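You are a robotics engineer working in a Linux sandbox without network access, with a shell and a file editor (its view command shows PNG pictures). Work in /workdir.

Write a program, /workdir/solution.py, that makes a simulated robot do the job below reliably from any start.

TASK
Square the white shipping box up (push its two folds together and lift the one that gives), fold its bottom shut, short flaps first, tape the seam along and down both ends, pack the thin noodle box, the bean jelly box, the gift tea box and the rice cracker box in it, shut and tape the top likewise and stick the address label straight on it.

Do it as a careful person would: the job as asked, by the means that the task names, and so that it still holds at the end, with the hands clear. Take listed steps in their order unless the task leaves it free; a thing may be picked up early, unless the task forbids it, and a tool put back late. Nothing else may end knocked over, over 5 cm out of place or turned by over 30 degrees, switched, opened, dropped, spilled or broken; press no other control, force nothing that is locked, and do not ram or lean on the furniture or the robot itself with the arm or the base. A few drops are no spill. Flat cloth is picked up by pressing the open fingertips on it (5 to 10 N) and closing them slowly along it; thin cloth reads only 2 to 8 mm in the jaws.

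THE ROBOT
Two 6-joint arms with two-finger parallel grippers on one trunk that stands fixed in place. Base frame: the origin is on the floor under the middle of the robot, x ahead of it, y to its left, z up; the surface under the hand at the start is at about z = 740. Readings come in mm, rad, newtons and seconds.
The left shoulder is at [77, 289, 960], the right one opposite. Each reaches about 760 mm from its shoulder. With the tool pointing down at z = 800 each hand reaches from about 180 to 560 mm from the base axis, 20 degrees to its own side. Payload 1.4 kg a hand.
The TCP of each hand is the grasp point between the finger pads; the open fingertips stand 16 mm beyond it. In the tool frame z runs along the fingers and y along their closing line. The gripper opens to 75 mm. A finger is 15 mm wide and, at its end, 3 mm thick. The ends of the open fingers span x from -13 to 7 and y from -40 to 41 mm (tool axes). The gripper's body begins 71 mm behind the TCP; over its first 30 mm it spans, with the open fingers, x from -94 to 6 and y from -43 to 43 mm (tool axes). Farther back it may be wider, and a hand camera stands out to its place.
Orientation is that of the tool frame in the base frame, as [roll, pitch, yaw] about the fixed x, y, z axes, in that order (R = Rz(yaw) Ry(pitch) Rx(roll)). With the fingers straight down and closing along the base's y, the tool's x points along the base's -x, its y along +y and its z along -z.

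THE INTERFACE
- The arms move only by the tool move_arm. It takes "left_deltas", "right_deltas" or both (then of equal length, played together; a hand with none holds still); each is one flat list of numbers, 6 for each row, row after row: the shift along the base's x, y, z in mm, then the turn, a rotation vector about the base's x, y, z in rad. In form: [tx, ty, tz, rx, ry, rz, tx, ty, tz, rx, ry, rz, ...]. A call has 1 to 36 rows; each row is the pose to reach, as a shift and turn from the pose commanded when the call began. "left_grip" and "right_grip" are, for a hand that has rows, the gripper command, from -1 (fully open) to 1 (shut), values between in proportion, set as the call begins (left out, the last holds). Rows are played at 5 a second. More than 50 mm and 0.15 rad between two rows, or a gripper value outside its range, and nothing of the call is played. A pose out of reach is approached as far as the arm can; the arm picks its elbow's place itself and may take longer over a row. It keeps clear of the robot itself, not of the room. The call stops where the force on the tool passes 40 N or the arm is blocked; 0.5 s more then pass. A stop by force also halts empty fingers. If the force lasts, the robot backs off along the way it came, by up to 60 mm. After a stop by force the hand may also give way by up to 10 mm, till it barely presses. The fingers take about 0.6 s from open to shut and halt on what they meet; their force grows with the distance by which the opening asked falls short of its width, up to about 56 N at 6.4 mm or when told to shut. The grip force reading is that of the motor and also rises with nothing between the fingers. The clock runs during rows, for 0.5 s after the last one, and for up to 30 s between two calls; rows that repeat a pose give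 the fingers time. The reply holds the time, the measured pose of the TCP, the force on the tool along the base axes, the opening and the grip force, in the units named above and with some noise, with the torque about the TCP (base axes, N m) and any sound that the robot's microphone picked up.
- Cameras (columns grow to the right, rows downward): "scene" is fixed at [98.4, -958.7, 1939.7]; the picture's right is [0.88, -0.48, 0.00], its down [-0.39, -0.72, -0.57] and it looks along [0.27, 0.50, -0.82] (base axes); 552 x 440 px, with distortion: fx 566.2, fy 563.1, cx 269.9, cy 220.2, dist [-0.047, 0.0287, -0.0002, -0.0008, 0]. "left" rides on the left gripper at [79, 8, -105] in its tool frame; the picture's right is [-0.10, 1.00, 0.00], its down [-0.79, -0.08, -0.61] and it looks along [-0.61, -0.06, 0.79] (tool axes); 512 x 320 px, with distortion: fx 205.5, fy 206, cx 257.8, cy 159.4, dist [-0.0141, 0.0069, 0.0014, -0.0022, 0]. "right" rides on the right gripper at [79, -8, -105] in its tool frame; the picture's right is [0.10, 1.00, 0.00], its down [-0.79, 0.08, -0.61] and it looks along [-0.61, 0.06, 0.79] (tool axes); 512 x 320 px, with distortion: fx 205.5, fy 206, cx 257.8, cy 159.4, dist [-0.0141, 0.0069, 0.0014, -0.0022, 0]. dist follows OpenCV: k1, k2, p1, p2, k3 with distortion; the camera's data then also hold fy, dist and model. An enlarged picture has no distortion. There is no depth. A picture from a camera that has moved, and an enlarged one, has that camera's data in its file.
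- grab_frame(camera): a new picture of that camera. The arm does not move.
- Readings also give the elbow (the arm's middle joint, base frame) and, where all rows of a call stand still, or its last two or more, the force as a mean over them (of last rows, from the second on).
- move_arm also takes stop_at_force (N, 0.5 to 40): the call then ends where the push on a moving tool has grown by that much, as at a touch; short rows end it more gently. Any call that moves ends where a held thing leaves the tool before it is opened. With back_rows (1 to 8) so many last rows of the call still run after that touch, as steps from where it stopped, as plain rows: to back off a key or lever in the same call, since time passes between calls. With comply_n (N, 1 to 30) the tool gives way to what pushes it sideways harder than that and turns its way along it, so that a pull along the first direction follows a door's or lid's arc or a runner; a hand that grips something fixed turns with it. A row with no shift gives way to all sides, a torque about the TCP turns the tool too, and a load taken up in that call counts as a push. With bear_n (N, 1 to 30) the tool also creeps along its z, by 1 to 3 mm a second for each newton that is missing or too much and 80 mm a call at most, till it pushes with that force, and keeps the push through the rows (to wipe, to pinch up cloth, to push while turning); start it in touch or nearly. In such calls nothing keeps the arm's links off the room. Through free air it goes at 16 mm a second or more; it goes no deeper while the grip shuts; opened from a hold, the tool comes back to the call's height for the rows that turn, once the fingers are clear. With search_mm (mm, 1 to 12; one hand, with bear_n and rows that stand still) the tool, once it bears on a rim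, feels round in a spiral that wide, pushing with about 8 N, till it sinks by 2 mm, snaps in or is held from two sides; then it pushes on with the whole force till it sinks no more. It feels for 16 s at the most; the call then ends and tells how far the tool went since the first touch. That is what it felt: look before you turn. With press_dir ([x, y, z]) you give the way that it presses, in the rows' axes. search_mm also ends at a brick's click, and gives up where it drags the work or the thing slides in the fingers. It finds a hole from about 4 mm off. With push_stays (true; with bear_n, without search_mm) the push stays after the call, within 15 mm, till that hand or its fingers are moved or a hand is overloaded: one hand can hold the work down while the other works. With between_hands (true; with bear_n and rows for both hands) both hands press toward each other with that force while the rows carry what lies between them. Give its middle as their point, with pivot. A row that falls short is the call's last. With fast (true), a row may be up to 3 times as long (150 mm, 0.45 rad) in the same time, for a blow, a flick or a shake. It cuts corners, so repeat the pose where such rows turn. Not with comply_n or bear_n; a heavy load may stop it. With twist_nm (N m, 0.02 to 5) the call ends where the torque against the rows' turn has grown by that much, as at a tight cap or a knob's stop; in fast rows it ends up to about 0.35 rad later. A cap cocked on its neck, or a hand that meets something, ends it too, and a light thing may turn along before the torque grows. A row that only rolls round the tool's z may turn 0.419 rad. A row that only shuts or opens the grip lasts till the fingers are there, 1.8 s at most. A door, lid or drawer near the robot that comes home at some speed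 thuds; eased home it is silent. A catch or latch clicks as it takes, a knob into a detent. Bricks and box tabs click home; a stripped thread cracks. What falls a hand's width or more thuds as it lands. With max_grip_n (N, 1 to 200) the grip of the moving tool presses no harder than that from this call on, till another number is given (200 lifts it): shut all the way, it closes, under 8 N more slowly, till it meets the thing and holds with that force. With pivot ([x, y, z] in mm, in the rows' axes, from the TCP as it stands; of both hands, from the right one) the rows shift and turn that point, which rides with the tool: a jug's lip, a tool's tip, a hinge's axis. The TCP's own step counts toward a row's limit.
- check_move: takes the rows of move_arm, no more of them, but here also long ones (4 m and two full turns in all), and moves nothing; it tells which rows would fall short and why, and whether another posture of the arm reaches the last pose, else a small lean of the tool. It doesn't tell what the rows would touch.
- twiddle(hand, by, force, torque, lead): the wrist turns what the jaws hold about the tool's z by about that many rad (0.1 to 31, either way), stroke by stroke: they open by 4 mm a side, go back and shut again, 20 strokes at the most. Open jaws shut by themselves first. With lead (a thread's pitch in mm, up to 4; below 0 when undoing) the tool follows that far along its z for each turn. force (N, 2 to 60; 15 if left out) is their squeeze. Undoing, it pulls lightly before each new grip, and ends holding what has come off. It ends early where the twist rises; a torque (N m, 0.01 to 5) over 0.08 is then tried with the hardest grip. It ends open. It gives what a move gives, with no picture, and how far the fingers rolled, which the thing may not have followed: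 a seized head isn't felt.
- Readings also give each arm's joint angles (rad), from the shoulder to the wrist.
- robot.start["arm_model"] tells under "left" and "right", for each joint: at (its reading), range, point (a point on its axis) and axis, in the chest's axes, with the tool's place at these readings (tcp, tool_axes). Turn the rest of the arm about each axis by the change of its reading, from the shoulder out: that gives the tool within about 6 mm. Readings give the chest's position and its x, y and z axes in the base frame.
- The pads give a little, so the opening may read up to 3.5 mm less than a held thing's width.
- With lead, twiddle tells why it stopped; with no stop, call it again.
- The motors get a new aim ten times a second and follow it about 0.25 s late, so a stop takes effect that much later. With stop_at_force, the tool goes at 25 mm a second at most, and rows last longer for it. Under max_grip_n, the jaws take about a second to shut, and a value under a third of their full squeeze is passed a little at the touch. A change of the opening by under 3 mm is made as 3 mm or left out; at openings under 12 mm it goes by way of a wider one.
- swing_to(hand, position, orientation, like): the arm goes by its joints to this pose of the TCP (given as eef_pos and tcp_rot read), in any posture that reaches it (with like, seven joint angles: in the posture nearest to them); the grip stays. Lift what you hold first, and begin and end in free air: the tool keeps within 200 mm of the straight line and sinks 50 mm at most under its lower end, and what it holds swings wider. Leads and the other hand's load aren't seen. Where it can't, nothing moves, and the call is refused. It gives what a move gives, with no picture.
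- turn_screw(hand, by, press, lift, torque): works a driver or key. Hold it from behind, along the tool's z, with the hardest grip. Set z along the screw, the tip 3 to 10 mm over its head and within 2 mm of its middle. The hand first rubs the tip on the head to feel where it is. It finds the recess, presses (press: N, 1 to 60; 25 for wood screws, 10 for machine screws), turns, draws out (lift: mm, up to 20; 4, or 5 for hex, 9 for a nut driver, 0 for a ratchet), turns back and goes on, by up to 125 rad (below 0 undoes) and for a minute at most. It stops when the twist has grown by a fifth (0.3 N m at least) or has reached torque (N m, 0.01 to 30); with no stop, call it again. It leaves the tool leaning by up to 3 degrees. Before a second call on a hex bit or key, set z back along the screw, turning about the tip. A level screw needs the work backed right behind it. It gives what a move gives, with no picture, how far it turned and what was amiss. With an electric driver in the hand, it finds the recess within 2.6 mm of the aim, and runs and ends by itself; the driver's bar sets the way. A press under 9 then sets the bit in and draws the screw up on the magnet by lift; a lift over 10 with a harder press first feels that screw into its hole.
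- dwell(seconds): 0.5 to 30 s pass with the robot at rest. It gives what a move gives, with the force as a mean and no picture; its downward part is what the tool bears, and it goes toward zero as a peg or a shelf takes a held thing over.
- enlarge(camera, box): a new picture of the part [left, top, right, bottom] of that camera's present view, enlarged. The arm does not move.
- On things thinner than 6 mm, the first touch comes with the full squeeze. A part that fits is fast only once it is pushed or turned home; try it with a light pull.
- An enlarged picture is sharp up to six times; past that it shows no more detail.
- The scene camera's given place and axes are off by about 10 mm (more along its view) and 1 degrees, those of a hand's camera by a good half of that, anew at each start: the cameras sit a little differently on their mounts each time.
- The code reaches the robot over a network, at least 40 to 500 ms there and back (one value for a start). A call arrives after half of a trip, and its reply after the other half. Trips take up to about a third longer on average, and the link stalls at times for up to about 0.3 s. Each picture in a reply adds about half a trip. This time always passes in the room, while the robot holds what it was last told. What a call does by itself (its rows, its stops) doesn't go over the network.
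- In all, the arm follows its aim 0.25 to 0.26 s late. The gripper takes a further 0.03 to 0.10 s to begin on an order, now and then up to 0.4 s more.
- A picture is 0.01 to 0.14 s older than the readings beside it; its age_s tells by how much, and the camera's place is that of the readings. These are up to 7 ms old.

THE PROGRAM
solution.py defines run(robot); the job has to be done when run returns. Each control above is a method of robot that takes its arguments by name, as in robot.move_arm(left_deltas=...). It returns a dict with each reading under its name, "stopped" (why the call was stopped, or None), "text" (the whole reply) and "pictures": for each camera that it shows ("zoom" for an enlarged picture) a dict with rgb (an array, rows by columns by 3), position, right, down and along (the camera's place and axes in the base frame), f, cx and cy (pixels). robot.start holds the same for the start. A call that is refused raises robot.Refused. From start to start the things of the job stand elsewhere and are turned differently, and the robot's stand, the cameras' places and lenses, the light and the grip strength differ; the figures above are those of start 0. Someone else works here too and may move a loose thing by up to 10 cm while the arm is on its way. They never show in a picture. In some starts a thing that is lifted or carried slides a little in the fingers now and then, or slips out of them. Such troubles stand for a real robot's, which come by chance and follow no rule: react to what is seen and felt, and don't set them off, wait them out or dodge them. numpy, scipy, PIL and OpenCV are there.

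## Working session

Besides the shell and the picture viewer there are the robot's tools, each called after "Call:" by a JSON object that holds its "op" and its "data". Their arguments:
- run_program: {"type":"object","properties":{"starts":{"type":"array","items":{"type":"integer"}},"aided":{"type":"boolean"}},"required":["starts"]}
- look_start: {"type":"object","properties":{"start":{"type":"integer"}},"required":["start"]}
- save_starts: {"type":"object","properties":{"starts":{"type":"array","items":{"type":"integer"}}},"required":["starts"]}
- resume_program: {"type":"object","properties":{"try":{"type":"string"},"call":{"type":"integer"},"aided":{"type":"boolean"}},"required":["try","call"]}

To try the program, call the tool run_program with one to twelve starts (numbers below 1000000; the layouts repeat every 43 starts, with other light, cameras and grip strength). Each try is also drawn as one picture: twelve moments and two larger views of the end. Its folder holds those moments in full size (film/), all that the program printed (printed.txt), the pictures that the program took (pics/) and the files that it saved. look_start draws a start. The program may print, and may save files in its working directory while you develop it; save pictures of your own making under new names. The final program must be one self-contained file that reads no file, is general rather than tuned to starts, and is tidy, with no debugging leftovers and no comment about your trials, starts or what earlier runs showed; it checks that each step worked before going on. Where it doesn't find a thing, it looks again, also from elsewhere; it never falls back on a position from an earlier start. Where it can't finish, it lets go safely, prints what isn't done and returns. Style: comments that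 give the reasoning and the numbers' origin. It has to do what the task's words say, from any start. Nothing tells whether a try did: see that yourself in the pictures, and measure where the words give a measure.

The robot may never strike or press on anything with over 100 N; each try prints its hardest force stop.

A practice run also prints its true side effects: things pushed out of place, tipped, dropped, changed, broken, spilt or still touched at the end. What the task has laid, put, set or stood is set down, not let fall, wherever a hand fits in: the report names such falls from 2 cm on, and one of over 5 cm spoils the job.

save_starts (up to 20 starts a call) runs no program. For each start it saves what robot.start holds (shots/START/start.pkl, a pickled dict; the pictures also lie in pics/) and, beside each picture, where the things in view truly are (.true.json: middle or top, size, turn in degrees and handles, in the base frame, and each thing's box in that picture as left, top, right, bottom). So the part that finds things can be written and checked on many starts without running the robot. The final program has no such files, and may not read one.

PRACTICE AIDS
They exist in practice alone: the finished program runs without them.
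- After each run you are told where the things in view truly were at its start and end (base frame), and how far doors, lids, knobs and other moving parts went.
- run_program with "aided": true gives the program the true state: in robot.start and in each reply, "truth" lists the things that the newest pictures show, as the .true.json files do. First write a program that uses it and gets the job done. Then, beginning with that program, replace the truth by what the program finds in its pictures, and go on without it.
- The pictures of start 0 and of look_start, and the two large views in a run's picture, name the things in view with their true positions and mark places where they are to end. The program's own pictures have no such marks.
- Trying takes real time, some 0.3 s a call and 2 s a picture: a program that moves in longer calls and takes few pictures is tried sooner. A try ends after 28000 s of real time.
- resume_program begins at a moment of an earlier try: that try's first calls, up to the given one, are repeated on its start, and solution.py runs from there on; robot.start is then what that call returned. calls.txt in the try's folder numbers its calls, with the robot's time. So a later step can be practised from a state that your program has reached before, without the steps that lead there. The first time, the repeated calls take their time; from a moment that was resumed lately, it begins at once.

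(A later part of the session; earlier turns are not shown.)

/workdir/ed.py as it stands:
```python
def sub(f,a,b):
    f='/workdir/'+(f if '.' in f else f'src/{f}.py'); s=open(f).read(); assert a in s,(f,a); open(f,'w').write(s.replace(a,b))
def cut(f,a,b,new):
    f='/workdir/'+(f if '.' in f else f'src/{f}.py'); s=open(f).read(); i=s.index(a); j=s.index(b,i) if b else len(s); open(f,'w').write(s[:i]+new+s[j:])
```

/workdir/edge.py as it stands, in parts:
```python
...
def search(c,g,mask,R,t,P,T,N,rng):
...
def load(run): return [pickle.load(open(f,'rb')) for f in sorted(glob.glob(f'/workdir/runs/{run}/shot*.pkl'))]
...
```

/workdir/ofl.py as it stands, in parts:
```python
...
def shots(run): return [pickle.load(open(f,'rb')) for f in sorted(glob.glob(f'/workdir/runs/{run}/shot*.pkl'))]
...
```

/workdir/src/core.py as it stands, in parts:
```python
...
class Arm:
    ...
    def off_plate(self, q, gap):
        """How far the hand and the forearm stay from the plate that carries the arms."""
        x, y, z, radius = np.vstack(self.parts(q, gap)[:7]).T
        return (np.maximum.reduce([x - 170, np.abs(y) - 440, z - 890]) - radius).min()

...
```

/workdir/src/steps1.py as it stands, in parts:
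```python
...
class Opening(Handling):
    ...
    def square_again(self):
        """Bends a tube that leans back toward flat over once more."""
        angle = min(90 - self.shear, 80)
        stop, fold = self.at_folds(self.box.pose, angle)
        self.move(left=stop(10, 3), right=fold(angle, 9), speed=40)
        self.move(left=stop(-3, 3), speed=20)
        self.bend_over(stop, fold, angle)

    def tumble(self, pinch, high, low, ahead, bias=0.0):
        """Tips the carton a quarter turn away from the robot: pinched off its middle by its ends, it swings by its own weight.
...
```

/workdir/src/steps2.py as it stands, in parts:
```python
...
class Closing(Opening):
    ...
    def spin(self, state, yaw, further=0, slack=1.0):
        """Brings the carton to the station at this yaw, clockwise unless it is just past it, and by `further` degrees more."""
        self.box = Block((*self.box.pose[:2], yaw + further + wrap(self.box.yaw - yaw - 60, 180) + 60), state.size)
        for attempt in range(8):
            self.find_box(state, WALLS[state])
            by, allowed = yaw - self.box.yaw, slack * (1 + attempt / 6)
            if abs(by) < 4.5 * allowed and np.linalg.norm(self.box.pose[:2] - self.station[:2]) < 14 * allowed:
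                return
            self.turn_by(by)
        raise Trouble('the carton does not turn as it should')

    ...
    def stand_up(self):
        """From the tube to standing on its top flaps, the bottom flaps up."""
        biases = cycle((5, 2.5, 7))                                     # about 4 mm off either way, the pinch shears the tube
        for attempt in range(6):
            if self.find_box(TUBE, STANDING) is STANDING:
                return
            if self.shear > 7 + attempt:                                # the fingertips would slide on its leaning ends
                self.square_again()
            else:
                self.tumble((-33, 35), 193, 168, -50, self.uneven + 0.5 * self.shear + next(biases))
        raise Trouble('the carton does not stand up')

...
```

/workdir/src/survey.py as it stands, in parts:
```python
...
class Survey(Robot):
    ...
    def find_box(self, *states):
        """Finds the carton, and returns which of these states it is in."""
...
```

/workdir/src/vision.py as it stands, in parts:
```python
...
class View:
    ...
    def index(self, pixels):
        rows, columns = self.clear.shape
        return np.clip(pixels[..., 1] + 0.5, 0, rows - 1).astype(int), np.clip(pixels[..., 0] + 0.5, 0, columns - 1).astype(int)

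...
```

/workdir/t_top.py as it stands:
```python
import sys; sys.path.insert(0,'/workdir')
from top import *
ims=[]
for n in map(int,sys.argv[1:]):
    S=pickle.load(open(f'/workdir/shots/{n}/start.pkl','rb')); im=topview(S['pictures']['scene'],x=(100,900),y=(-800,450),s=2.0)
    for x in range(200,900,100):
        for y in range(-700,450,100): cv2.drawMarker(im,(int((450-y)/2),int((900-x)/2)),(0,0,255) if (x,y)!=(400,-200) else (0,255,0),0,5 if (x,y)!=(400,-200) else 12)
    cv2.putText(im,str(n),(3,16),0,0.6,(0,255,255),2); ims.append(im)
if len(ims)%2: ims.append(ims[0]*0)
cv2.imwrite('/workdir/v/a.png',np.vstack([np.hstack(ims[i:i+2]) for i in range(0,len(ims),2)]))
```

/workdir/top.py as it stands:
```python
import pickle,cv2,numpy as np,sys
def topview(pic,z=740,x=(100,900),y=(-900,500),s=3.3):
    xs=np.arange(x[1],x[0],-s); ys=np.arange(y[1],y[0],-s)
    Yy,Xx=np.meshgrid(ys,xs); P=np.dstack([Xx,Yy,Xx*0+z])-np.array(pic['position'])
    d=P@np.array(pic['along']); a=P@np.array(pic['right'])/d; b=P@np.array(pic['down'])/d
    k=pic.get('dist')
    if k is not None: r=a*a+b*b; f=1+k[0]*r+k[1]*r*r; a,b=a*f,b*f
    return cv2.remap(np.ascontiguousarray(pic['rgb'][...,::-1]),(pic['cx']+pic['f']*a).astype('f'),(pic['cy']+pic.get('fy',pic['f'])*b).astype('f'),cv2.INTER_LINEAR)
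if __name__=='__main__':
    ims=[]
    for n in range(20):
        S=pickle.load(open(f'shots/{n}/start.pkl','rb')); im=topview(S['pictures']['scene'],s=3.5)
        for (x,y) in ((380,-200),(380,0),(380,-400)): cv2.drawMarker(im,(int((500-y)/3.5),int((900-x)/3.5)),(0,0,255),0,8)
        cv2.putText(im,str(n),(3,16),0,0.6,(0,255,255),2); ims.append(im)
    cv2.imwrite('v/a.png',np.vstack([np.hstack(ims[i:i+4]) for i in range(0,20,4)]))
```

View /workdir/v/a.png

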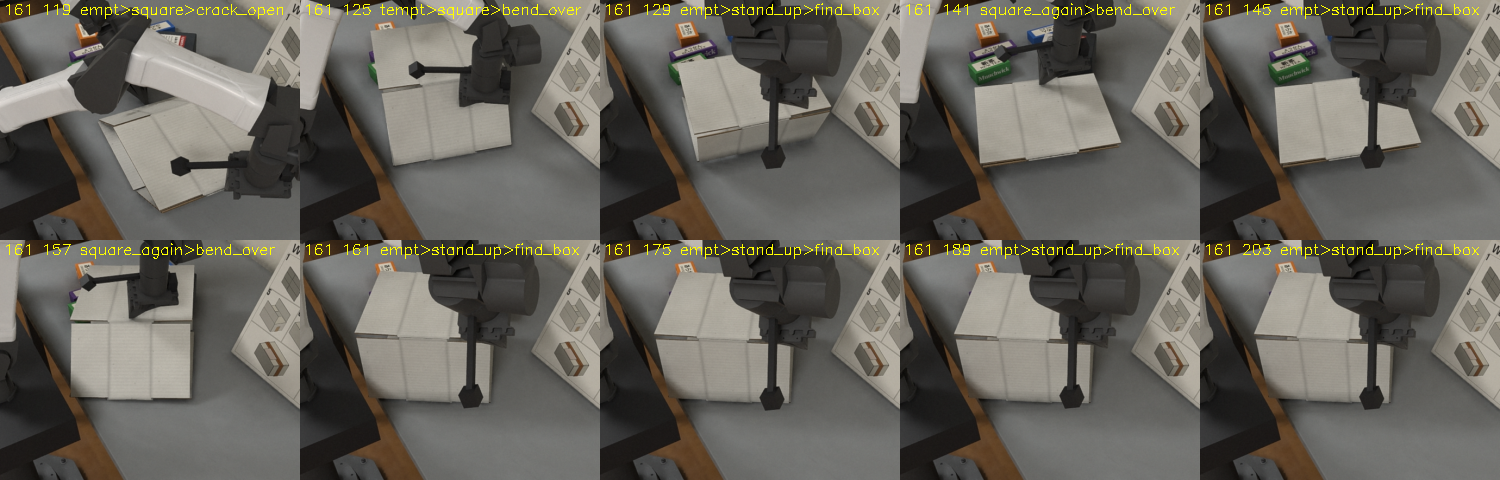

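```bash
cd /workdir && awk '$1>=106 && $1<=160' runs/104_start161/moves.txt | sed 's/  */ /g; s/ d=\[[^]]*\]//g; s/ g=[0-9.-]*//g' | cut -c1-190; grep -n "ang " runs/104_start161/log.txt | sed -n '2,9p' | cut -c1-170; for s in 126 122 169 165 161 172 173 175 176 178 183 186; do echo $s $(grep -E 'slid|span|find the carton|tumble' runs/104_start$s/log.txt | sed 's/^\[[^]]*\] *//; s/find the carton (array(//; s/), [0-9]*, [0-9]*, .*//; s/tumble.*/T/; s/ *, */,/g; s/\[ */[/' | tr '\n' ' '); done
```

```text
106 217.1 at_folds:152 l tip=[ 407.6 -181.7 839. ] F=[-7.8 8.6 1.1] r tip=[ 369.8 -611.5 834.2] F=[-2.7 1.7 -0.3] 
107 218.5 at_folds:153 l tip=[ 406.9 -182.9 766.6] F=[-3.5 5.4 2.7] r tip=[ 377.6 -618.7 763.3] F=[-1.9 3. 0.6] 
108 220.1 crack_open:163 l tip=[ 402.5 -175.2 738.5] F=[-1.7 1.4 3.6] r tip=[ 376.7 -618.1 741.8] F=[-2.5 1.5 2.9] 
109 221.2 crack_open:168 r tip=[ 375.6 -612.7 744.4] F=[-0.5 -0.4 -0.6] 
110 222.1 crack_open:168 r tip=[ 376. -612.5 751.1] F=[-5.7 6.7 -0.9] 
111 223.1 crack_open:168 r tip=[ 376.2 -612.3 751.1] F=[-1.1 0.3 0.1] 
112 224.0 crack_open:168 r tip=[ 375.6 -612.1 750.8] F=[ 2.5 -3.5 -0.4] 
113 226.5 crack_open:176 l tip=[ 409.6 -203. 747.3] F=[ 4.1 -0.6 -0.5] 
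114 229.2 crack_open:180 l tip=[ 399. -179.3 737.8] F=[-7.6 8.3 5.5] 
115 231.5 crack_open:176 l tip=[ 409.3 -200.8 740.9] F=[0.6 3. 2.9] 
116 232.8 crack_open:182 l tip=[ 407.4 -202.1 741.6] F=[ 5.5 -1.3 1.1] r tip=[ 375.9 -615.1 750.1] F=[ 5. -14.3 -1.3] 
117 234.3 crack_open:183 l tip=[ 405.5 -203.7 741.1] F=[-0.4 10.2 4.7] r tip=[ 376. -612.3 752.6] F=[-1. -8.1 0.2] 
118 239.9 crack_open:187 l tip=[ 405.8 -201.5 741.9] F=[3.5 5.9 1.7] r tip=[ 372.3 -580.7 838.1] F=[ -1.8 -10.4 3.7] 
120 243.8 bend_over:199 l tip=[ 406.4 -198.4 739.7] F=[0.3 5.8 2.6] r tip=[ 382.6 -463.4 911.5] F=[ 0.6 -5.8 6.5] 
121 245.1 bend_over:200 l tip=[ 406.5 -196.4 739.1] F=[2. 1.5 1.4] r tip=[ 385.4 -430.6 911.5] F=[ 4.9 -7.6 8. ] 
122 247.8 bend_over:201 l tip=[415. -38.8 907.4] F=[ 2.6 -1.9 -0.4] 
123 255.8 bend_over:202 r tip=[ 378.6 -329.1 849.7] F=[ 1.3 -1.8 0.7] 
124 259.7 bend_over:202 r tip=[ 378.7 -328.5 849.7] F=[ 0. -1.2 1.5] 
126 264.6 bend_over:204 r tip=[ 390. -422.3 933.3] F=[ 6.3 -4.6 1.1] 
127 265.7 bend_over:205 r tip=[ 389. -421.9 984.5] F=[-5. 4.2 -3. ] 
128 269.1 rest:72 l tip=[ 322. 336.8 1098.4] F=[1.7 0. 0.3] r tip=[ 345.2 -539.5 1021.4] F=[ 0.6 -1.3 0.4] 
132 293.1 at_folds:152 l tip=[416.8 -99.2 837. ] F=[ 5.3 -3.1 -0.8] r tip=[ 331.2 -432.7 944.8] F=[ 0.8 -1.7 1.9] 
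133 295.2 at_folds:153 l tip=[ 416.7 -102.8 763.4] F=[-1.1 0.7 1.4] r tip=[ 331.8 -432.8 912.9] F=[-2.2 0.6 -0.3] 
134 296.6 square_again:224 l tip=[ 416. -103.4 744.9] F=[-3.4 1.9 2.7] r tip=[ 331.7 -432.7 903.9] F=[-1. 0.5 0.8] 
135 298.1 square_again:225 l tip=[ 413. -112.2 741.7] F=[-1.1 3.2 1.8] 
136 300.9 bend_over:199 l tip=[ 403.1 -120.8 739.7] F=[0.4 3.3 3.3] r tip=[ 344.8 -363.5 904.1] F=[ 1.4 -2.1 0.1] 
137 302.2 bend_over:200 l tip=[ 406.5 -117.1 739.3] F=[-2.5 0.2 3.8] r tip=[ 350.9 -333.5 900.6] F=[ 0.7 -0.9 -2. ] 
138 304.9 bend_over:201 l tip=[451. 41.5 904.5] F=[-2.7 -0.2 -1. ] 
139 312.9 bend_over:202 r tip=[ 374.7 -243.7 854.8] F=[-0.7 -1.6 1.4] 
140 316.8 bend_over:202 r tip=[ 374.7 -243.7 854.8] F=[-0.6 -1. 1.7] 
142 321.7 bend_over:204 r tip=[ 356.5 -332.1 933.4] F=[-2.1 2.1 -0.9] 
143 322.8 bend_over:205 r tip=[ 359.3 -333.1 985.2] F=[-4.6 1.1 -3. ] 
144 325.9 rest:72 l tip=[ 316.2 335.3 1096.3] F=[-0.2 -1.4 -1.6] r tip=[ 344.4 -539.2 1021.6] F=[ 0.8 -1.1 0.5] 
148 351.1 at_folds:152 l tip=[418.8 -86.9 840.4] F=[1.2 1. 0.7] r tip=[ 287.8 -457.1 901.2] F=[ 1.5 -4. 0.3] 
149 353.2 at_folds:153 l tip=[419.9 -85.4 763.8] F=[0.4 0.4 1.8] r tip=[ 287.5 -456.3 868.7] F=[-2. 1.8 0.1] 
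150 354.6 square_again:224 l tip=[418. -85.2 745.8] F=[-0.7 1.7 0.2] r tip=[ 287.9 -457. 858. ] F=[ 2.6 -4. -0.3] 
151 356.1 square_again:225 l tip=[414. -96.8 745.8] F=[-3. 3.1 0.7] 
152 360.0 bend_over:199 l tip=[411.5 -96.3 739.2] F=[1.6 4. 4.7] r tip=[ 326.1 -341.1 915.7] F=[-1. -2.2 6.3] 
153 361.4 bend_over:200 l tip=[413.2 -94.3 739.9] F=[-2.8 1.6 0.7] r tip=[ 337. -310.1 915.8] F=[-0.3 -2.8 9.2] 
154 364.1 bend_over:201 l tip=[466.6 55.2 904.6] F=[-4.9 1.2 -2.9] 
155 372.1 bend_over:202 r tip=[ 357.4 -228.8 869. ] F=[-3. -7.4 12.3] 
156 376.0 bend_over:202 r tip=[ 357.4 -228.8 869. ] F=[-3.9 -5.5 12.6] 
158 380.9 bend_over:204 r tip=[ 339.4 -305.7 934.3] F=[-0.5 0. -1.4] 
159 382.0 bend_over:205 r tip=[ 339.5 -305.3 983.3] F=[-2.8 1.3 -3.7] 
160 385.2 rest:72 l tip=[ 320.3 337.2 1100.3] F=[ 0.2 -1. 1. ] r tip=[ 341.9 -539.6 1024.8] F=[-0.7 0.8 0.2] 
32:   ang  backB=0 backT=0 backW=178 frontB=0 leftB=0 rightB=-0 rightT=-0 rightW=2 ('box', [384.0, -292.0, 742.0], -77.0, 0)
40:   ang  backB=-0 backT=0 backW=178 frontB=0 leftB=0 rightB=0 rightT=-0 rightW=2 ('box', [417.0, -314.0, 742.0], -93.0, 0)
45:   ang  backB=0 backW=146 frontB=0 leftB=0 leftT=0 leftW=34 rightB=-0 rightT=-0 rightW=34 ('box', [421.0, -320.0, 742.0], -95.0, 0)
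47:   ang  backB=-1 backW=66 frontT=0 leftB=5 leftT=7 leftW=114 rightB=-0 rightT=-0 rightW=114 ('box', [394.0, -245.0, 742.0], -107.0, 0)
51:   ang  backB=-1 backT=-1 backW=118 frontT=0 rightB=-0 rightT=-0 rightW=62 ('box', [403.0, -229.0, 742.0], -104.0, 0)
54:   ang  backB=-1 backT=-1 backW=141 frontB=-0 frontT=0 leftB=3 leftT=2 leftW=39 rightW=39 ('box', [393.0, -209.0, 742.0], -109.0, 0)
56:   ang  backB=-1 backT=-1 backW=141 frontT=0 rightB=-0 rightT=-0 rightW=39 ('box', [393.0, -209.0, 742.0], -109.0, 0)
59:   ang  backB=-1 backT=-1 backW=45 frontB=2 frontT=0 leftB=4 rightB=-0 rightT=-0 rightW=135 ('box', [374.0, -242.0, 744.0], -123.0, 2)
126 slid 2 1.26 span 410.18 13.85 [447.3,-267.4,-90.,-2.8] T [433.7,-240.2,-90.9,0.9] [433.7,-240.1,-90.9,1.2]
122 slid 2 3.12 span 408.72 15.25 [404.9,-295.5,-88.1,-3.4] T [394.4,-308.9,-86.5,-3.5] T [402.,-285.6,-90.6,0. ] [402.,-285.6,-90.6,0.1]
169 slid 2 7.37 slid 0.5 2.15 span 413.25 14.45 [426.2,-302.3,-89.4,-2.6] T [432.5,-274.4,-91.7,0.1] [432.4,-274.8,-91.7,0.2]
165 slid 2 6.19 slid 0.5 2.78 span 404.82 17.04 [374.7,-273.5,-89.7,-3.5] T [373.1,-256.4,-91.5,1.6] [373.,-256.1,-91.5,1.7]
161 slid 2 8.79 slid 0.5 2.43 span 409.79 17.13 [382.1,-233.6,-104.2,25.6] [373.8,-211.5,-109.4,49.3] [350.5,-246.3,-124.4,-3.7] T FAILED Trouble("out of reach,approached as far as the arm can: row 6 (row 6: the arm would meet the robot's body; short by 10.0 mm and 0.0 rad") attempt:312 stand_up:336 T [349.2,-247.7,-124.5,-2.9] T FAILED Trouble("out of reach,approached as far as the arm can: row 6 (row 6: the arm would meet the robot's body; short by 10.0 mm and 0.0 rad") attempt:312 stand_up:336 T [350.,-247.5,-124.5,-2.7] T FAILED Trouble("out of reach,approached as far as the arm can: row 6 (row 6: the arm would meet the robot's body; short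 by 11.0 mm and 0.0 rad") attempt:312 stand_up:336 T [349.1,-248.2,-124.6,-2.7] T FAILED Trouble("out of reach,approached as far as the arm can: row 6 (row 6: the arm would meet the robot's body; short by 9.0 mm and 0.0 rad") attempt:312 stand_up:336 T
172 slid 2 7.94 slid 0.5 2.54 span 407.99 16.5 [397.,-250.7,-90.7,-2.4] T [397.8,-245.9,-91.1,1.6] [397.8,-246.1,-91.1,1.6]
173 slid 2 2.7 span 405.09 16.61 [401.2,-240.9,-89.8,-2.7] T [399.7,-234.9,-91.8,1.2] [399.7,-234.9,-91.8,1.3]
175 slid 2 2.52 span 402.33 15.4 [402.8,-229.9,-89.8,-2.4] T [396.8,-233.1,-91.9,-1.6] [396.8,-233.3,-91.9,-1.5]
176 slid 2 2.63 span 403.95 12.36 [428.6,-300.,-88.2,-3. ] T [411.2,-276.7,-94.7,-5.4] [411.3,-276.7,-94.7,-5.4] [402.4,-282.8,-90.9,-0.7]
178 slid 2 2.27 span 405.8 14.87 [409.7,-232.4,-91.,-2.5] T [402.,-233.4,-92.3,-1.9] [401.9,-233.4,-92.3,-1.9]
183 slid 2 3.16 span 403.85 16.91 [386.2,-255.4,-91.1,-1.9] T [400.1,-254.3,-92.7,-2.6] [400.,-254.3,-92.7,-2.6] [400.8,-257.2,-90.3,-1.1]
186 slid 2 3.79 span 405.13 14.58 [412.8,-271.5,-91.1,-2.3] T [413.,-263.4,-91.6,0.6] [413.,-263.5,-91.6,0.6]
```

```bash
cd /workdir && cat > t_bo.py <<'EOF'
import glob,re,sys,numpy as np
np.set_printoptions(precision=0,suppress=True,linewidth=200)
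rows=[]
for d in sorted(sum([glob.glob(f'runs/{r}_*') for r in sys.argv[1:]],[])):
    try: M=open(d+'/moves.txt').read().split('\n'); L=open(d+'/log.txt').read()
    except: continue
    tip=lambda l,h:np.array(re.search(h+r' tip=\[([^\]]*)',l)[1].split(),float)
    i=next((k for k,l in enumerate(M) if 'bend_over' in l),None)
    if i is None: continue
    j=max(k for k in range(i) if 'at_folds' in M[k])+1
    tab=tip(M[j],'r')[2]
    flat=np.array(re.findall(r'\] flat \[([^\]]*)',L)[-1].split(),float); m=re.search(r'find the carton \(array\(\[([^\]]*)',L)
    if not m: continue
    box=np.array(eval(m[1])); u=np.array([np.cos(np.radians(flat[2])),np.sin(np.radians(flat[2]))]); v=np.array([-u[1],u[0]])
    l=tip(M[i],'l'); f=lambda k:np.r_[(tip(M[k],'r')-l)[:2]@u,tip(M[k],'r')[2]-tab]
    rows.append((f(i+1)[1],d[5:],f(i-1),f(i),f(i+1),f(i+4),'|',np.r_[(box[:2]-flat[:2])@u,box[2]-flat[2],box[3]]))
rows.sort(key=lambda r:r[0]); print(len(rows))
for r in rows[:14]+rows[len(rows)//2:][:2]+rows[-3:]+[r for r in rows[14:] if abs(r[-1][0])>20 or r[-1][2]>3]: print(*r[1:])
EOF
python3 t_bo.py 089 091 097 103 104 | sed 's/\. */ /g'
```

```text
53
104_start169 [391 88 ] [246 172 ] [214 166 ] [121 123 ] | [14 0 -3 ]
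104_start176 [383 90 ] [255 168 ] [220 166 ] [127 115 ] | [ 4 2 -3 ]
091_start93 [387 84 ] [256 168 ] [221 167 ] [121 120 ] | [13 -0 -3 ]
091_start90 [384 94 ] [261 169 ] [221 168 ] [130 115 ] | [ 2 -1 -2 ]
104_start122 [385 96 ] [258 170 ] [226 169 ] [130 117 ] | [ 7 2 -3 ]
103_start79 [381 96 ] [259 170 ] [229 169 ] [126 117 ] | [ 2 2 -3 ]
089_start116 [383 91 ] [262 170 ] [224 170 ] [124 122 ] | [ 8 -1 -3 ]
104_start161 [384 96 ] [266 170 ] [233 170 ] [132 108 ] | [-81 -11 26 ]
103_start118 [387 96 ] [267 170 ] [233 170 ] [130 123 ] | [13 1 -3 ]
103_start75 [385 93 ] [263 170 ] [231 170 ] [128 123 ] | [12 1 -3 ]
089_start112 [379 96 ] [261 170 ] [225 170 ] [128 118 ] | [ 5 -0 -3 ]
091_start103 [381 95 ] [259 171 ] [219 170 ] [127 120 ] | [ 8 0 -3 ]
104_start183 [379 95 ] [260 171 ] [219 171 ] [126 120 ] | [ 7 0 -2 ]
097_start159 [381 92 ] [265 170 ] [224 171 ] [125 123 ] | [ 8 -2 -3 ]
091_start94 [378 98 ] [261 172 ] [223 171 ] [122 125 ] | [ 8 -0 -2 ]
089_start58 [380 94 ] [262 171 ] [225 171 ] [125 119 ] | [ 4 0 -2 ]
097_start107 [377 97 ] [259 172 ] [222 172 ] [127 120 ] | [ 7 -1 -2 ]
091_start86 [375 99 ] [259 172 ] [232 173 ] [121 124 ] | [10 -0 -2 ]
104_start172 [381 98 ] [271 171 ] [238 173 ] [129 121 ] | [ 9 -4 -2 ]
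```

```bash
cd /workdir && sed -n '95,383p' src/core.py
```

```text
    n = max(1, int(np.linalg.norm(np.subtract(b, a)) / step))
    return [(*p, radius) for p in np.linspace(a, b, n + 1)]


# ---------------------------------------------------------------- the arms

# The hand as balls in tool axes, measured in pictures of it: one finger with its pad at y = 0, and the rest.
FINGER = np.array([ball for z, back, thick in ((14, -5, 3), (5, -13, 6), (-8, -22, 11), (-22, -33, 15), (-36, -50, 20),
                                               (-50, -93, 25), (-62, -93, 25))
                   for y in {1.5, thick - 1.5} for ball in beads((back, y, z), (4, y, z), 1.5)])
PALM = np.array([ball for y in (-33, -11, 11, 33) for ball in beads((-88, y, -76), (-2, y, -76), 9)])
MOTOR = np.array(beads((-44, 0, -105), (-44, 0, -172), 29))
STALK = np.array(beads((-10, 0, -120), (75, 0, -120), 5) + [(84, 0, -120, 17)])
WRIST = vec(-44, 0, -166)                               # where the last two joints' axes meet


def hand_parts(pose, gap):
    finger = FINGER + [0, gap / 2, 0, 0]
    return [np.c_[pose[0] + part[:, :3] @ pose[1].T, part[:, 3]] for part in (finger, finger * [1, -1, 1, 1], PALM, MOTOR, STALK)]


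class Arm:
    """Kinematics of one arm: as the motors read it, and as it truly stands."""
    JOINTS = [0, 1, 3, 4, 5, 6]                         # the third reading is a fixed dummy
    MASS = (1.24, 0.85, 0.46, 0.35, 0.7)                # kg, upper arm to gripper: rough, they only scale the sag
    SAG = np.radians([0, 0.045, 0.03, 0.42, 0.7, 0])    # rad per N m of gravity, measured with the hand cameras

    STIFF = vec(80, 80, 80, 12, 12, 12)                 # N m per rad by which a joint lags its command

    def __init__(self, model, chest):
        self.at = np.array(model['at'])[self.JOINTS]
        self.range = np.array(model['range'])[self.JOINTS]
        self.range[2, 0] = 0.36                         # the elbow, 1 mm short of the full stretch
        self.point = np.array(model['point'])[self.JOINTS] + chest
        self.axis = np.array([unit(a) for a in np.array(model['axis'])[self.JOINTS]])
        self.tcp = np.array(model['tcp']) + chest
        self.axes = Rotation.from_matrix(np.array(model['tool_axes']).T).as_matrix()
        self.base = self.point[0]
        # Joint zeros (6, rad), tilt (2, rad) and shift (3, mm) of the foot, shift (3, mm) and turn (3, rad) of the camera.
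        self.error = np.zeros(17)
        self.load = (0.0, np.zeros(3))                  # weight (N) and centre (tool axes) of what the hand holds
        self.works_at = TIP * Z                         # the point (tool axes) with which the hand pushes

    def chain(self, q):
        """TCP, tool axes, and each joint's point and axis for these joint angles."""
        R, t, points, axes = np.eye(3), np.zeros(3), [], []
        for p, a, d in zip(self.point, self.axis, q - self.at):
            points.append(R @ p + t)
            axes.append(R @ a)
            step = rot(a, d)
            t = t + R @ (p - step @ p)
            R = R @ step
        return R @ self.tcp + t, R @ self.axes, np.array(points), np.array(axes)

    def sag(self, q):
        p, R, points, axes = self.chain(q)
        centres = np.vstack([(points[1:5] + points[2:6]) / 2, p + R @ vec(-40, 0, -100)])
        out = np.zeros(6)
        for i in range(1, 5):
            moment = (centres[i - 1:] - points[i]).T @ self.MASS[i - 1:]
            moment += (p + R @ self.load[1] - points[i]) * self.load[0] / 9.81
            out[i] = self.SAG[i] * (axes[i] @ cross(moment, -Z)) * 9.81e-3
        return out

    def command(self, q, push):
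        """The pose to command so that the soft joints stand at q while they bear the load and push with this force."""
        p, R, points, axes = self.chain(q)
        torque = (np.cross(axes, p + R @ self.works_at - points) @ push
                  + np.cross(axes, p + R @ self.load[1] - points) @ Z * self.load[0]) / 1000
        return self.chain(np.clip(q + torque / self.STIFF, self.range[:, 0] + 0.004, self.range[:, 1] - 0.004))[:2]

    def foot(self, error):
        R = expm(vec(error[6], error[7], 0))
        return self.base - R @ self.base + error[8:11], R

    def true_pose(self, q, error=None, sag=None):
        error = self.error if error is None else error
        p, R = self.chain(q + error[:6] + (self.sag(q) if sag is None else sag))[:2]
        t, F = self.foot(error)
        return F @ p + t, F @ R

    def parts(self, q, gap):
        """The hand's parts, the wrist, the forearm and the upper arm as they truly stand, each as balls."""
        p, R, points, axes = self.chain(q + self.error[:6] + self.sag(q))
        wrist = p + R @ WRIST
        out = axes[4] * np.sign(axes[4] @ (points[4] - wrist))
        links = [beads(wrist + 25 * out, wrist + 52 * out, 32) + beads(wrist + 45 * out, points[3], 35),
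                 beads(points[3], points[2], 38, 25), beads(points[2], points[1], 42, 25)]
        t, F = self.foot(self.error)
        return [np.c_[part[:, :3] @ F.T + t, part[:, 3]] for part in hand_parts((p, R), gap) + [np.array(k) for k in links]]

    def off_plate(self, q, gap):
        """How far the hand and the forearm stay from the plate that carries the arms."""
        x, y, z, radius = np.vstack(self.parts(q, gap)[:7]).T
        return (np.maximum.reduce([x - 170, np.abs(y) - 440, z - 890]) - radius).min()

    def solve(self, pose, q, steps=40):
        """Joint angles for a pose as the motors would read it, and by how much they miss it (mm)."""
        q = np.array(q, float)
        for _ in range(steps):
            p, R, points, axes = self.chain(q)
            miss = np.r_[pose[0] - p, 200 * logm(pose[1] @ R.T)]        # a rad counts as 200 mm, the hand's length
            if miss @ miss < 0.01:
                break
            J = np.vstack([np.cross(axes, p - points).T, 200 * axes.T])
            step = np.linalg.solve(J.T @ J + 30 * np.eye(6), J.T @ miss)
            if q[2] + step[2] < self.range[2, 0]:                       # stretched out: the other joints do their best
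                J[:, 2] = 0
                step = np.linalg.solve(J.T @ J + 30 * np.eye(6), J.T @ miss)
                step[2] = self.range[2, 0] - q[2]
            step *= min(1.0, 0.5 / np.abs(step).max())
            new = np.clip(q + step, self.range[:, 0] - 0.3, self.range[:, 1] + 0.3)
            if np.abs(new - q).max() < 1e-4:
                break
            q = new
        return q, float(np.linalg.norm(miss))

    def readings_for(self, pose, q):
        """Joint readings at which the tool truly has this pose, and the room left (rad; below 0: out of reach)."""
        t, F = self.foot(self.error)
        true, miss = self.solve((F.T @ (pose[0] - t), F.T @ pose[1]), q + self.error[:6])
        q = true - self.error[:6] - self.sag(true)
        room = min((q - self.range[:, 0]).min(), (self.range[:, 1] - q).min())
        return q, room if miss < 1 else min(room, -miss / 200)

    def posture(self, pose):
        """As readings_for, starting from an elbow-up posture that faces the pose."""
        wrist = pose[0] + pose[1] @ WRIST
        swing = np.radians(heading(wrist - self.base)) * self.axis[0, 2]
        return self.readings_for(pose, vec(swing, 0.5, 1.3, 0.7, 1.57, 0))


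class Robot:
    """Moves the hands in true coordinates, and keeps track of what they were told."""

    def __init__(self, robot):
        self.robot = robot
        self.now = dict(robot.start)
        self.arm = {h: Arm(robot.start['arm_model'][h], np.array(robot.start['chest position'])) for h in HANDS}
        self.aim = {h: self.joints(h) for h in HANDS}            # commanded joint angles
        self.told = {h: self.read_pose(h) for h in HANDS}        # commanded pose, in the motors' terms
        self.push = {h: np.zeros(3) for h in HANDS}              # commanded push
        self.unsure = set()                                      # the hands whose commanded pose is known only roughly

    def call(self, name, **args):
        try:
            reply = getattr(self.robot, name)(**args)
        except self.robot.Refused as refusal:
            raise Trouble(str(refusal)) from None
        self.now.update(reply)
        return reply

    def joints(self, h):
        return np.array(self.now[h + '_joint angles'])[Arm.JOINTS]

    def read_pose(self, h):
        return np.array(self.now[h + '_eef_pos']), Rotation.from_euler('xyz', self.now[h + '_tcp_rot']).as_matrix()

    def pose(self, h):
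        """Where the TCP truly is."""
        return self.arm[h].true_pose(self.joints(h))

    def goal(self, h):
        """Where the TCP would truly be if it followed its command."""
        return self.arm[h].true_pose(self.aim[h])

    def tip(self, h):
        p, R = self.pose(h)
        return p + TIP * R[:, 2]

    def gap(self, h):
        return self.now[h + '_finger_gap']

    def force(self, h):
        return np.array(self.now[h + '_ft_force'])

    def play(self, tracks, grip=None, **options):
        """Plays rows of (joint readings, push)."""
        rows = [{h: self.told[h] for h in tracks}]
        for k in range(max(len(t) for t in tracks.values())):
            step = {h: (rows[-1][h], self.arm[h].command(*t[min(k, len(t) - 1)])) for h, t in tracks.items()}
            parts = 1 + int(max(max(np.linalg.norm(a[0] - b[0]) / 48, np.linalg.norm(logm(a[1] @ b[1].T)) / 0.145)
                                for a, b in step.values()))         # a row may be 50 mm and 0.15 rad long
            rows += [{h: between(a, b, (i + 1) / parts) for h, (a, b) in step.items()} for i in range(parts)]
        options.update({h + '_grip': float(value) for h, value in (grip or {}).items()})
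        rows, near_misses = rows[1:], 0
        while rows:
            deltas = {h + '_deltas': [float(x) for row in rows[:36] for x in np.r_[row[h][0] - p, logm(row[h][1] @ R.T)]]
                      for h in tracks for p, R in [self.told[h]]}
            reply = self.call('move_arm', **deltas, **options)
            short = re.search(r'out of reach.*?row (\d+).*?short by ([\d.]+) mm and ([\d.]+) rad', reply['text'])
            played = int(short[1]) if short else len(rows[:36])
            self.told.update(rows[played - 1])
            rows = rows[played:]
            if reply['stopped']:                                    # makes the measured pose the commanded one, for both hands
                self.told = {h: self.read_pose(h) for h in HANDS}
                self.break_off(HANDS, reply['stopped'])
            if short:                                               # ends the call; a near miss does no harm
                self.unsure.update(tracks)
                near_misses += 1
                if float(short[2]) > 8 or float(short[3]) > 0.08 or near_misses > 4:
                    self.break_off(tracks, short[0])
        for h, t in tracks.items():
            self.aim[h], self.push[h] = t[-1]

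    def break_off(self, hands, why):
        for h in hands:
            self.aim[h], self.push[h] = self.joints(h), np.zeros(3)
        self.unsure.update(hands)
        raise Trouble(why)

    def make_sure(self, h):
        """In free air: rows count from the commanded pose, so after a broken-off call this sets it outright."""
        if h in self.unsure:
            p, R = self.told[h]
            self.call('swing_to', hand=h, position=p.tolist(), orientation=Rotation.from_matrix(R).as_euler('xyz').tolist(),
                      like=np.insert(self.aim[h], 2, 0).tolist())
            self.unsure.remove(h)

    def reach(self, h, pose, q=None):
        """Joint readings for a pose, near q if given. A joint may fall 0.06 rad short of what is asked."""
        q, room = self.arm[h].posture(pose) if q is None else self.arm[h].readings_for(pose, q)
        if room < -0.06:
            self.note('cannot reach', room, np.round(q, 2).tolist())  #dev
            raise Trouble(f'the {h} hand cannot reach {np.round(pose[0])}')
        return np.clip(q, self.arm[h].range[:, 0] + 0.004, self.arm[h].range[:, 1] - 0.004)

    def room(self, h, poses, gap=0.0):
        """The least room (rad) that the joints have along these poses; 50 mm to the robot's plate count as a rad."""
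        arm, q, least = self.arm[h], None, 1.0
        for pose in poses:
            q, room = arm.posture(pose) if q is None else arm.readings_for(pose, q)
            least = min(least, room, arm.off_plate(q, gap) / 50)
            if least < -0.3:
                break
        return least

    def move(self, left=None, right=None, speed=150, spin=0.6, hold=0, grip=None, **options):
        """Straight lines through poses (place, axes and, if given, a push in N), both hands in step.

        speed is in mm/s and spin in rad/s; a push changes by 12 N a second at most."""
        ways = {h: w if isinstance(w, list) else [w] for h, w in zip(HANDS, (left, right)) if w is not None}
        legs = max(len(w) for w in ways.values())
        for h, w in ways.items():
            w = [(*pose, np.zeros(3))[:3] for pose in w]
            ways[h] = [(*self.goal(h), self.push[h])] + w + [w[-1]] * (legs - len(w))
        tracks = {h: [(self.aim[h], self.push[h])] for h in ways}
        for k in range(legs):
            time = max(max(np.linalg.norm(w[k + 1][0] - w[k][0]) / speed + np.linalg.norm(w[k + 1][2] - w[k][2]) / 12,
                           np.linalg.norm(logm(w[k + 1][1] @ w[k][1].T)) / spin) for w in ways.values())
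            n = max(1, int(np.ceil(time * 5 - 0.05)))               # five rows a second
            for h, w in ways.items():
                for s in np.arange(1, n + 1) / n:
                    q = self.reach(h, between(w[k], w[k + 1], s), tracks[h][-1][0])
                    tracks[h].append((q, w[k][2] + (w[k + 1][2] - w[k][2]) * s))
        self.play({h: t[1:] + t[-1:] * hold for h, t in tracks.items()}, grip, **options)

    def swing(self, left=None, right=None, speed=220, spin=0.7, hold=0, grip=None):
        """Goes to a pose, or to joint angles, by the joints, which gets round the wrist's limits."""
        tracks = {}
        for h, pose in zip(HANDS, (left, right)):
            if pose is None:
                continue
            arm, start, n = self.arm[h], self.aim[h], 4
            end = self.reach(h, pose) if isinstance(pose, tuple) else pose
            while True:
                rows = [arm.chain(start + (end - start) * i / n)[:2] for i in range(n + 1)]
                load = 5 * max(max(np.linalg.norm(a[0] - b[0]) / speed, np.linalg.norm(logm(a[1] @ b[1].T)) / spin)
                               for a, b in zip(rows, rows[1:]))
                if load <= 1:
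                    break
                n = int(n * load) + 1
            tracks[h] = [(start + (end - start) * min(1, (i + 1) / n), np.zeros(3)) for i in range(n + hold)]
        self.play(tracks, grip)

    def settle(self, left=None, right=None, within=1.2, tries=3):
        """In free air: makes up for the joints' friction, which leaves the tool some mm short of its command."""
        want = {h: self.reach(h, p, self.aim[h]) for h, p in zip(HANDS, (left, right)) if p is not None}
        for _ in range(tries):
            miss = {h: np.linalg.norm(self.arm[h].true_pose(q)[0] - self.pose(h)[0]) for h, q in want.items()}
            if max(miss.values()) > 22:                             # far more than friction and a load explain
                raise Trouble('something is in the way of a hand')
            tracks = {h: [(self.aim[h] + np.clip(q - self.joints(h), -0.03, 0.03), np.zeros(3))] for h, q in want.items() if miss[h] > within}
            if not tracks:
                break
            self.play(tracks)

    def grip(self, h, value, rows=4, **options):
        self.play({h: [(self.aim[h], self.push[h])] * rows}, {h: value}, **options)
```

```bash
cd /workdir && grep -l "robot's body" runs/*/log.txt; awk '$1>=164 && $1<=168' runs/104_start161/moves.txt | cut -c1-220; python3 - <<'EOF'
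from ofl import *
from dev2 import *
P=[p for p in shots('104_start161') if 165<=p['call']<=167]
d=pickle.load(open('runs/104_start161/s2.ck','rb')); arm=d['arm']['right']
q=np.array(P[0]['state']['right_joint angles'])[Arm.JOINTS]; print(P[0]['call'],np.degrees(q),np.degrees(arm.range).T, arm.off_plate(q,0), arm.base, arm.point[1])
parts=arm.parts(q,0)
for n,B in zip('f f palm motor stalk wrist fore upper'.split(),parts):
    r=np.hypot(*(B[:,:2]-arm.base[:2]).T)-B[:,3]; k=r.argmin(); print(n,B[k],round(r[k]), round((np.linalg.norm(B[:,None,:3]-parts[7][:,:3],axis=2)-B[:,3:]-parts[7][:,3]).min()))
cv2.imwrite('v/a.png',cv2.resize(P[-1]['rgb'],None,fx=1.6,fy=1.6)[...,::-1])
EOF
```

```text
runs/007_start0/log.txt
runs/007_start1/log.txt
runs/072_start3/log.txt
runs/103_start122/log.txt
runs/104_start161/log.txt
164 409.9 tumble:248 l tip=[417.8 -80.9 938.5] d=[-3.8  2.7  1.7] F=[-9.9  5.6 -2.7] g=0.0 r tip=[ 227.3 -373.3  943.2] d=[ 2.3 -2.4 -0.2] F=[-0.2 -1.  -0.2] g=0.0 
165 411.8 tumble:249 l tip=[ 404.7 -115.6  779. ] d=[ 3.6 -2.   7.6] F=[-4.8  4.   1.2] g=0.0 r tip=[ 246.6 -344.3  787.7] d=[ 1.9 -2.9  9.8] F=[-0.7 -0.4  0.3] g=0.0 
168 414.1 back_off:151 l tip=[ 406.5 -119.3  783.9] d=[ 1.8 -3.5  5. ] F=[-1.1  2.5  1.3] g=11.9 
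166 [-44.9  15.7 142.2  25.2  53.9 -17.1] [[-148.   -88.    20.6  -88.     2.  -118. ]
 [ 173.   118.   175.    88.   178.   118. ]] -11.69898315781893 [  59.9 -300.   919.1] [  79.8 -298.3  960. ]
f [ 217.  -379.9  850.6    1.5] 175 140
f [ 205.9 -396.4  835.5    1.5] 173 145
palm [ 211.6 -398.5  854.2    9. ] 172 129
motor [ 241.2 -429.3  884.2   29. ] 194 132
stalk [ 130.2 -364.8  895.3   17. ] 79 37
wrist [ 227.3 -467.9 1006.2   35. ] 202 118
fore [ 124.3 -362.9 1211.1   38. ] 52 -80
upper [  77.6 -312.8  956.1   42. ] -20 -84
```

View /workdir/v/a.png

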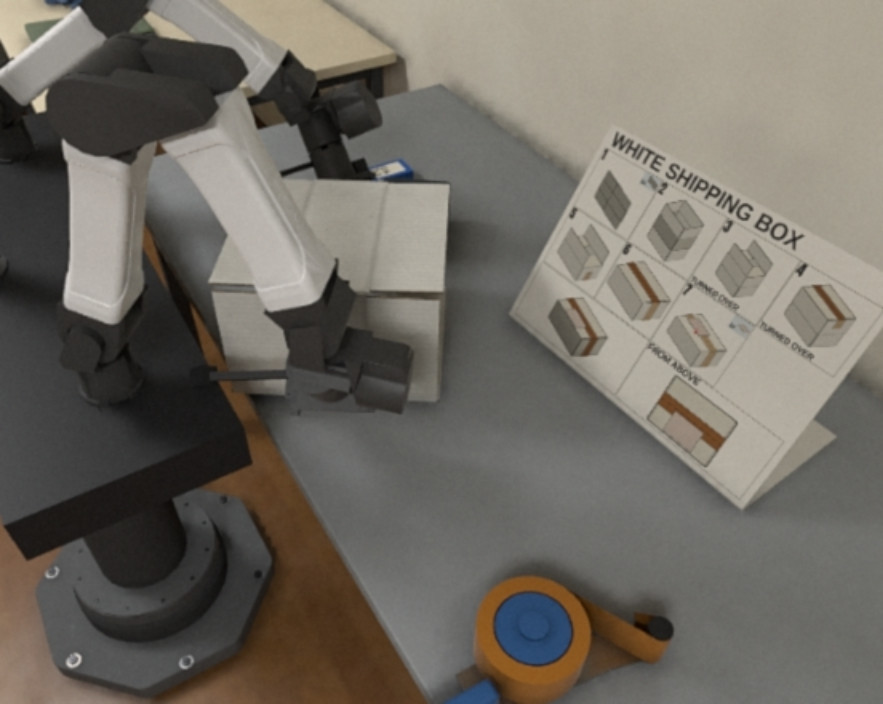

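```bash
cd /workdir && grep -B4 -A3 "robot's body" runs/103_start122/log.txt | cut -c1-200 | head -24; cat /tmp/m1.txt /tmp/m2.txt | wc -l; cat /tmp/m1.txt /tmp/m2.txt | sort -n | sed 's/let_go:36[0-9] l [a-z]* [-0-9.]*;\?//g; s/lay_label:26[03] [lr] ARM \(5[6-9]\|60\);\?//g; s/  */ /g' | grep -vE '^[0-9]+ ok [^:]*$' | cut -c1-330
```

```text
   ang  backB=0 backT=1 backW=86 frontB=1 frontT=1 leftW=94 rightB=-0 rightT=-0 rightW=94 ('box', [362.0, -311.0, 742.0], -98.0, 0)
      true box [ 363.  -305.5  828.5] -98.0
[254 532s]    find the carton (array([ 341.6, -329.9, -100.3,   -4.9]), 202, 357, 61)
[254 532s] tumble {'left': (38, 0), 'right': (54, 35)}
   ~ right hand out of reach, approached as far as the arm can: row 5 (row 5: the arm would meet the robot's body; short by 8.0 mm and 0.052 rad) call 261
[261 546s] pinch
   ang  backB=0 backW=91 frontB=1 frontT=1 leftB=2 leftT=1 leftW=89 rightB=-0 rightT=-0 rightW=89 ('box', [363.0, -314.0, 742.0], -98.0, 0)
      true box [ 363.  -314.5  829.5] -97.6
115
51 squaring the box: no hand gets at the flat carton square:213 lay_out:132 drag_flat:116 50 [ 426.8 -275. -90. ] [ 332.1 -730.4 6. ] 11 (2s)
56 squaring the box: no hand gets at the flat carton square:213 lay_out:132 drag_flat:116 70 [ 400. -285. -90.] [ 309.4 -744. 3. ] 111 (15s)
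77 packing: the hands do not get at the thin noodle box pack:169 next_move:88 712 [ 400. -245. -90.] [ 319. -703.6 6. ] 2pj ht pt hc pc (11s)
82 packing: the hands do not get at the thin noodle box pack:169 next_move:88 745 [ 436.6 -235. -90. ] [ 347.2 -702.5 9. ] 2hj pj ht pt hc pc (7s)
111 squaring the box: the left hand cannot reach [ 390. -202. 754.] square:214 crack_open:176 49 [ 380. -305. -90.] [ 256.9 -753.4 -3. ] 2 at_folds:153 l j3 0.0; crack_open:163 l j3 0.0; crack_open:163 l feeder -10; crack_open:163 l overhang 2 (3s)
112 ok 1295 [ 415. -235. -90.] [ 312.4 -690. 6. ] 2222hn pn pj ht pt hc pc drag:183 r ARM 25; drag:184 r ARM 25; drag:185 r ARM 25 (11s)
118 ok 1284 [ 444.7 -235. -90. ] [ 347.1 -702.4 9. ] 2hn pn hj pj ht pt hc pc take_label:198 l j6 0.0; take_label:203 l j6 0.0; take_label:205 l j6 0.01; take_label:210 l j6 0.0 (11s)
121 ok 1252 [ 415. -255. -90.] [ 270.3 -714.4 0. ] 2hn pn pj ht pt hc pc at_folds:152 l box -12 (15s)
125 packing: the hands do not get at the thin noodle box pack:169 next_move:88 718 [ 410.6 -285. -90. ] [ 309.4 -744.1 3. ] 2pj ht pt hc pc (7s)
134 packing: the hands do not get at the thin noodle box pack:169 next_move:88 742 [ 431.4 -235. -90. ] [ 347.3 -702.5 9. ] 2hj pj ht pt hc pc (7s)
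142 ok 1234 [ 415. -280. -90.] [ 257.2 -753.3 -3. ] 2hn pn hj pj pt pc at_folds:153 r j3 0.01; (14s)
```

```bash
cd /workdir && python3 - <<'EOF'
import glob,re
for f in sorted(glob.glob('runs/*/log.txt')):
    r=f.split('/')[1]
    if r[:3]<'076': continue
    L=open(f).read()
    if '== 3' not in L: continue
    L=L[L.index('== 3'):]; L=L[:L.index('== 4')] if '== 4' in L else L
    S=[]
    for l in L.split('\n'):
        m=re.search(r'find the carton \(array\(\[([^\]]*)',l)
        if m: S.append(str([round(x) for x in eval(m[1])]))
        elif '] tumble' in l: S.append('T')
        elif '] over' in l: S.append('B')
    if len(S)>3: print(r,*S[:24])
EOF
```

```text
089_start45 [389, -245, -90, -2] [361, -266, -99, 12] B [360, -268, -100, -3] [401, -229, -96, -10]
091_start94 [407, -261, -94, -2] [398, -257, -88, -1] [397, -272, -88, -3] [407, -249, -96, -9]
103_start122 [392, -284, -89, -3] T [392, -333, -90, -3] T [369, -308, -91, 16] B [370, -307, -92, -4] T [359, -312, -95, 14] B [358, -316, -95, -5] T [358, -328, -94, 12] B [355, -338, -94, -4] T [344, -322, -100, 14] B [342, -330, -100, -5] T [358, -288, -110, -7]
104_start122 [405, -296, -88, -3] T [394, -309, -86, -4] T [402, -286, -91, 0]
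104_start161 [382, -234, -104, 26] B [374, -212, -109, 49] B [350, -246, -124, -4] T [349, -248, -124, -3] T [350, -248, -124, -3] T [349, -248, -125, -3] T
```

```bash
cd /workdir && python3 - <<'EOF'
from ed import *
sub('steps2','''        for attempt in range(6):
            if self.find_box(TUBE, STANDING) is STANDING:''','''        for attempt in range(8):
            if self.find_box(TUBE, STANDING) is STANDING:''')
sub('steps2','''                self.square_again()
            else:''','''                self.square_again()
            elif self.box.at(LONG / 2, -33)[0] < 300:                   # the right hand's camera would meet the robot
                self.tumble((15, 65), 68, 65, 15, self.uneven + 3)      # hardly lifted, it only slides back to the station
            else:''')
sub('steps1','angle = min(90 - self.shear, 80)','angle = min(88 - self.shear, 79)                                # rather under the fold than over it')
EOF
grep checkpoint runs/104_start161/log.txt; for n in 51 56; do UPTO=2 python3 dry2.py $n v | cut -c1-200; done; python3 t_top.py 51 56 111 77 82 125
```

```text
## checkpoint s0 call 53 t 100.7
## checkpoint s1 call 94 t 189.1
## checkpoint s2 call 128 t 269.1
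   station [ 426.8 -275.   -90. ] 15.807669344884392 False
   shift gun [ 586.1 -689.9    5.1] [ 332.1 -730.4    6. ] [ 0.7  0.  -0.7] -0.7313537016191703 0
   gun lies [ 332.1 -730.4    6. ]
   flat [ 499.  -264.3 -108.3] [ 426.8 -275.   -90. ]
   flat [ 443.4 -324.3 -108.3] [ 426.8 -275.   -90. ]
   flat [ 458.4 -331.8 -108.3] [ 426.8 -275.   -90. ]
51 squaring the box: no hand gets at the flat carton square:213 lay_out:132 drag_flat:116 50 [ 426.8 -275.   -90. ] [ 332.1 -730.4    6. ] 11  (2s)
   station [ 400. -285.  -90.] 11.904349438506355 False
   shift gun [ 513.3 -751.1   10. ] [ 309.4 -744.     3. ] [ 0.7  0.  -0.7] 0.7313537016191703 -6
   gun lies [ 309.4 -744.     3. ]
   flat [ 523.2 -310.7 -109. ] [ 400. -285.  -90.]
   flat [ 463.2 -349.6 -109. ] [ 400. -285.  -90.]
   flat [ 417.7 -334.6 -109. ] [ 400. -285.  -90.]
   flat [ 432.7 -342.1 -109. ] [ 400. -285.  -90.]
56 squaring the box: no hand gets at the flat carton square:213 lay_out:132 drag_flat:116 70 [ 400. -285.  -90.] [ 309.4 -744.     3. ] 111  (3s)Traceback (most recent call last):
  File "/workdir/t_top.py", line 5, in <module>
    S=pickle.load(open(f'/workdir/shots/{n}/start.pkl','rb')); im=topview(S['pictures']['scene'],x=(100,900),y=(-800,450),s=2.0)
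                  ~~~~^^^^^^^^^^^^^^^^^^^^^^^^^^^^^^^^^^^^^^
FileNotFoundError: [Errno 2] No such file or directory: '/workdir/shots/51/start.pkl'
```

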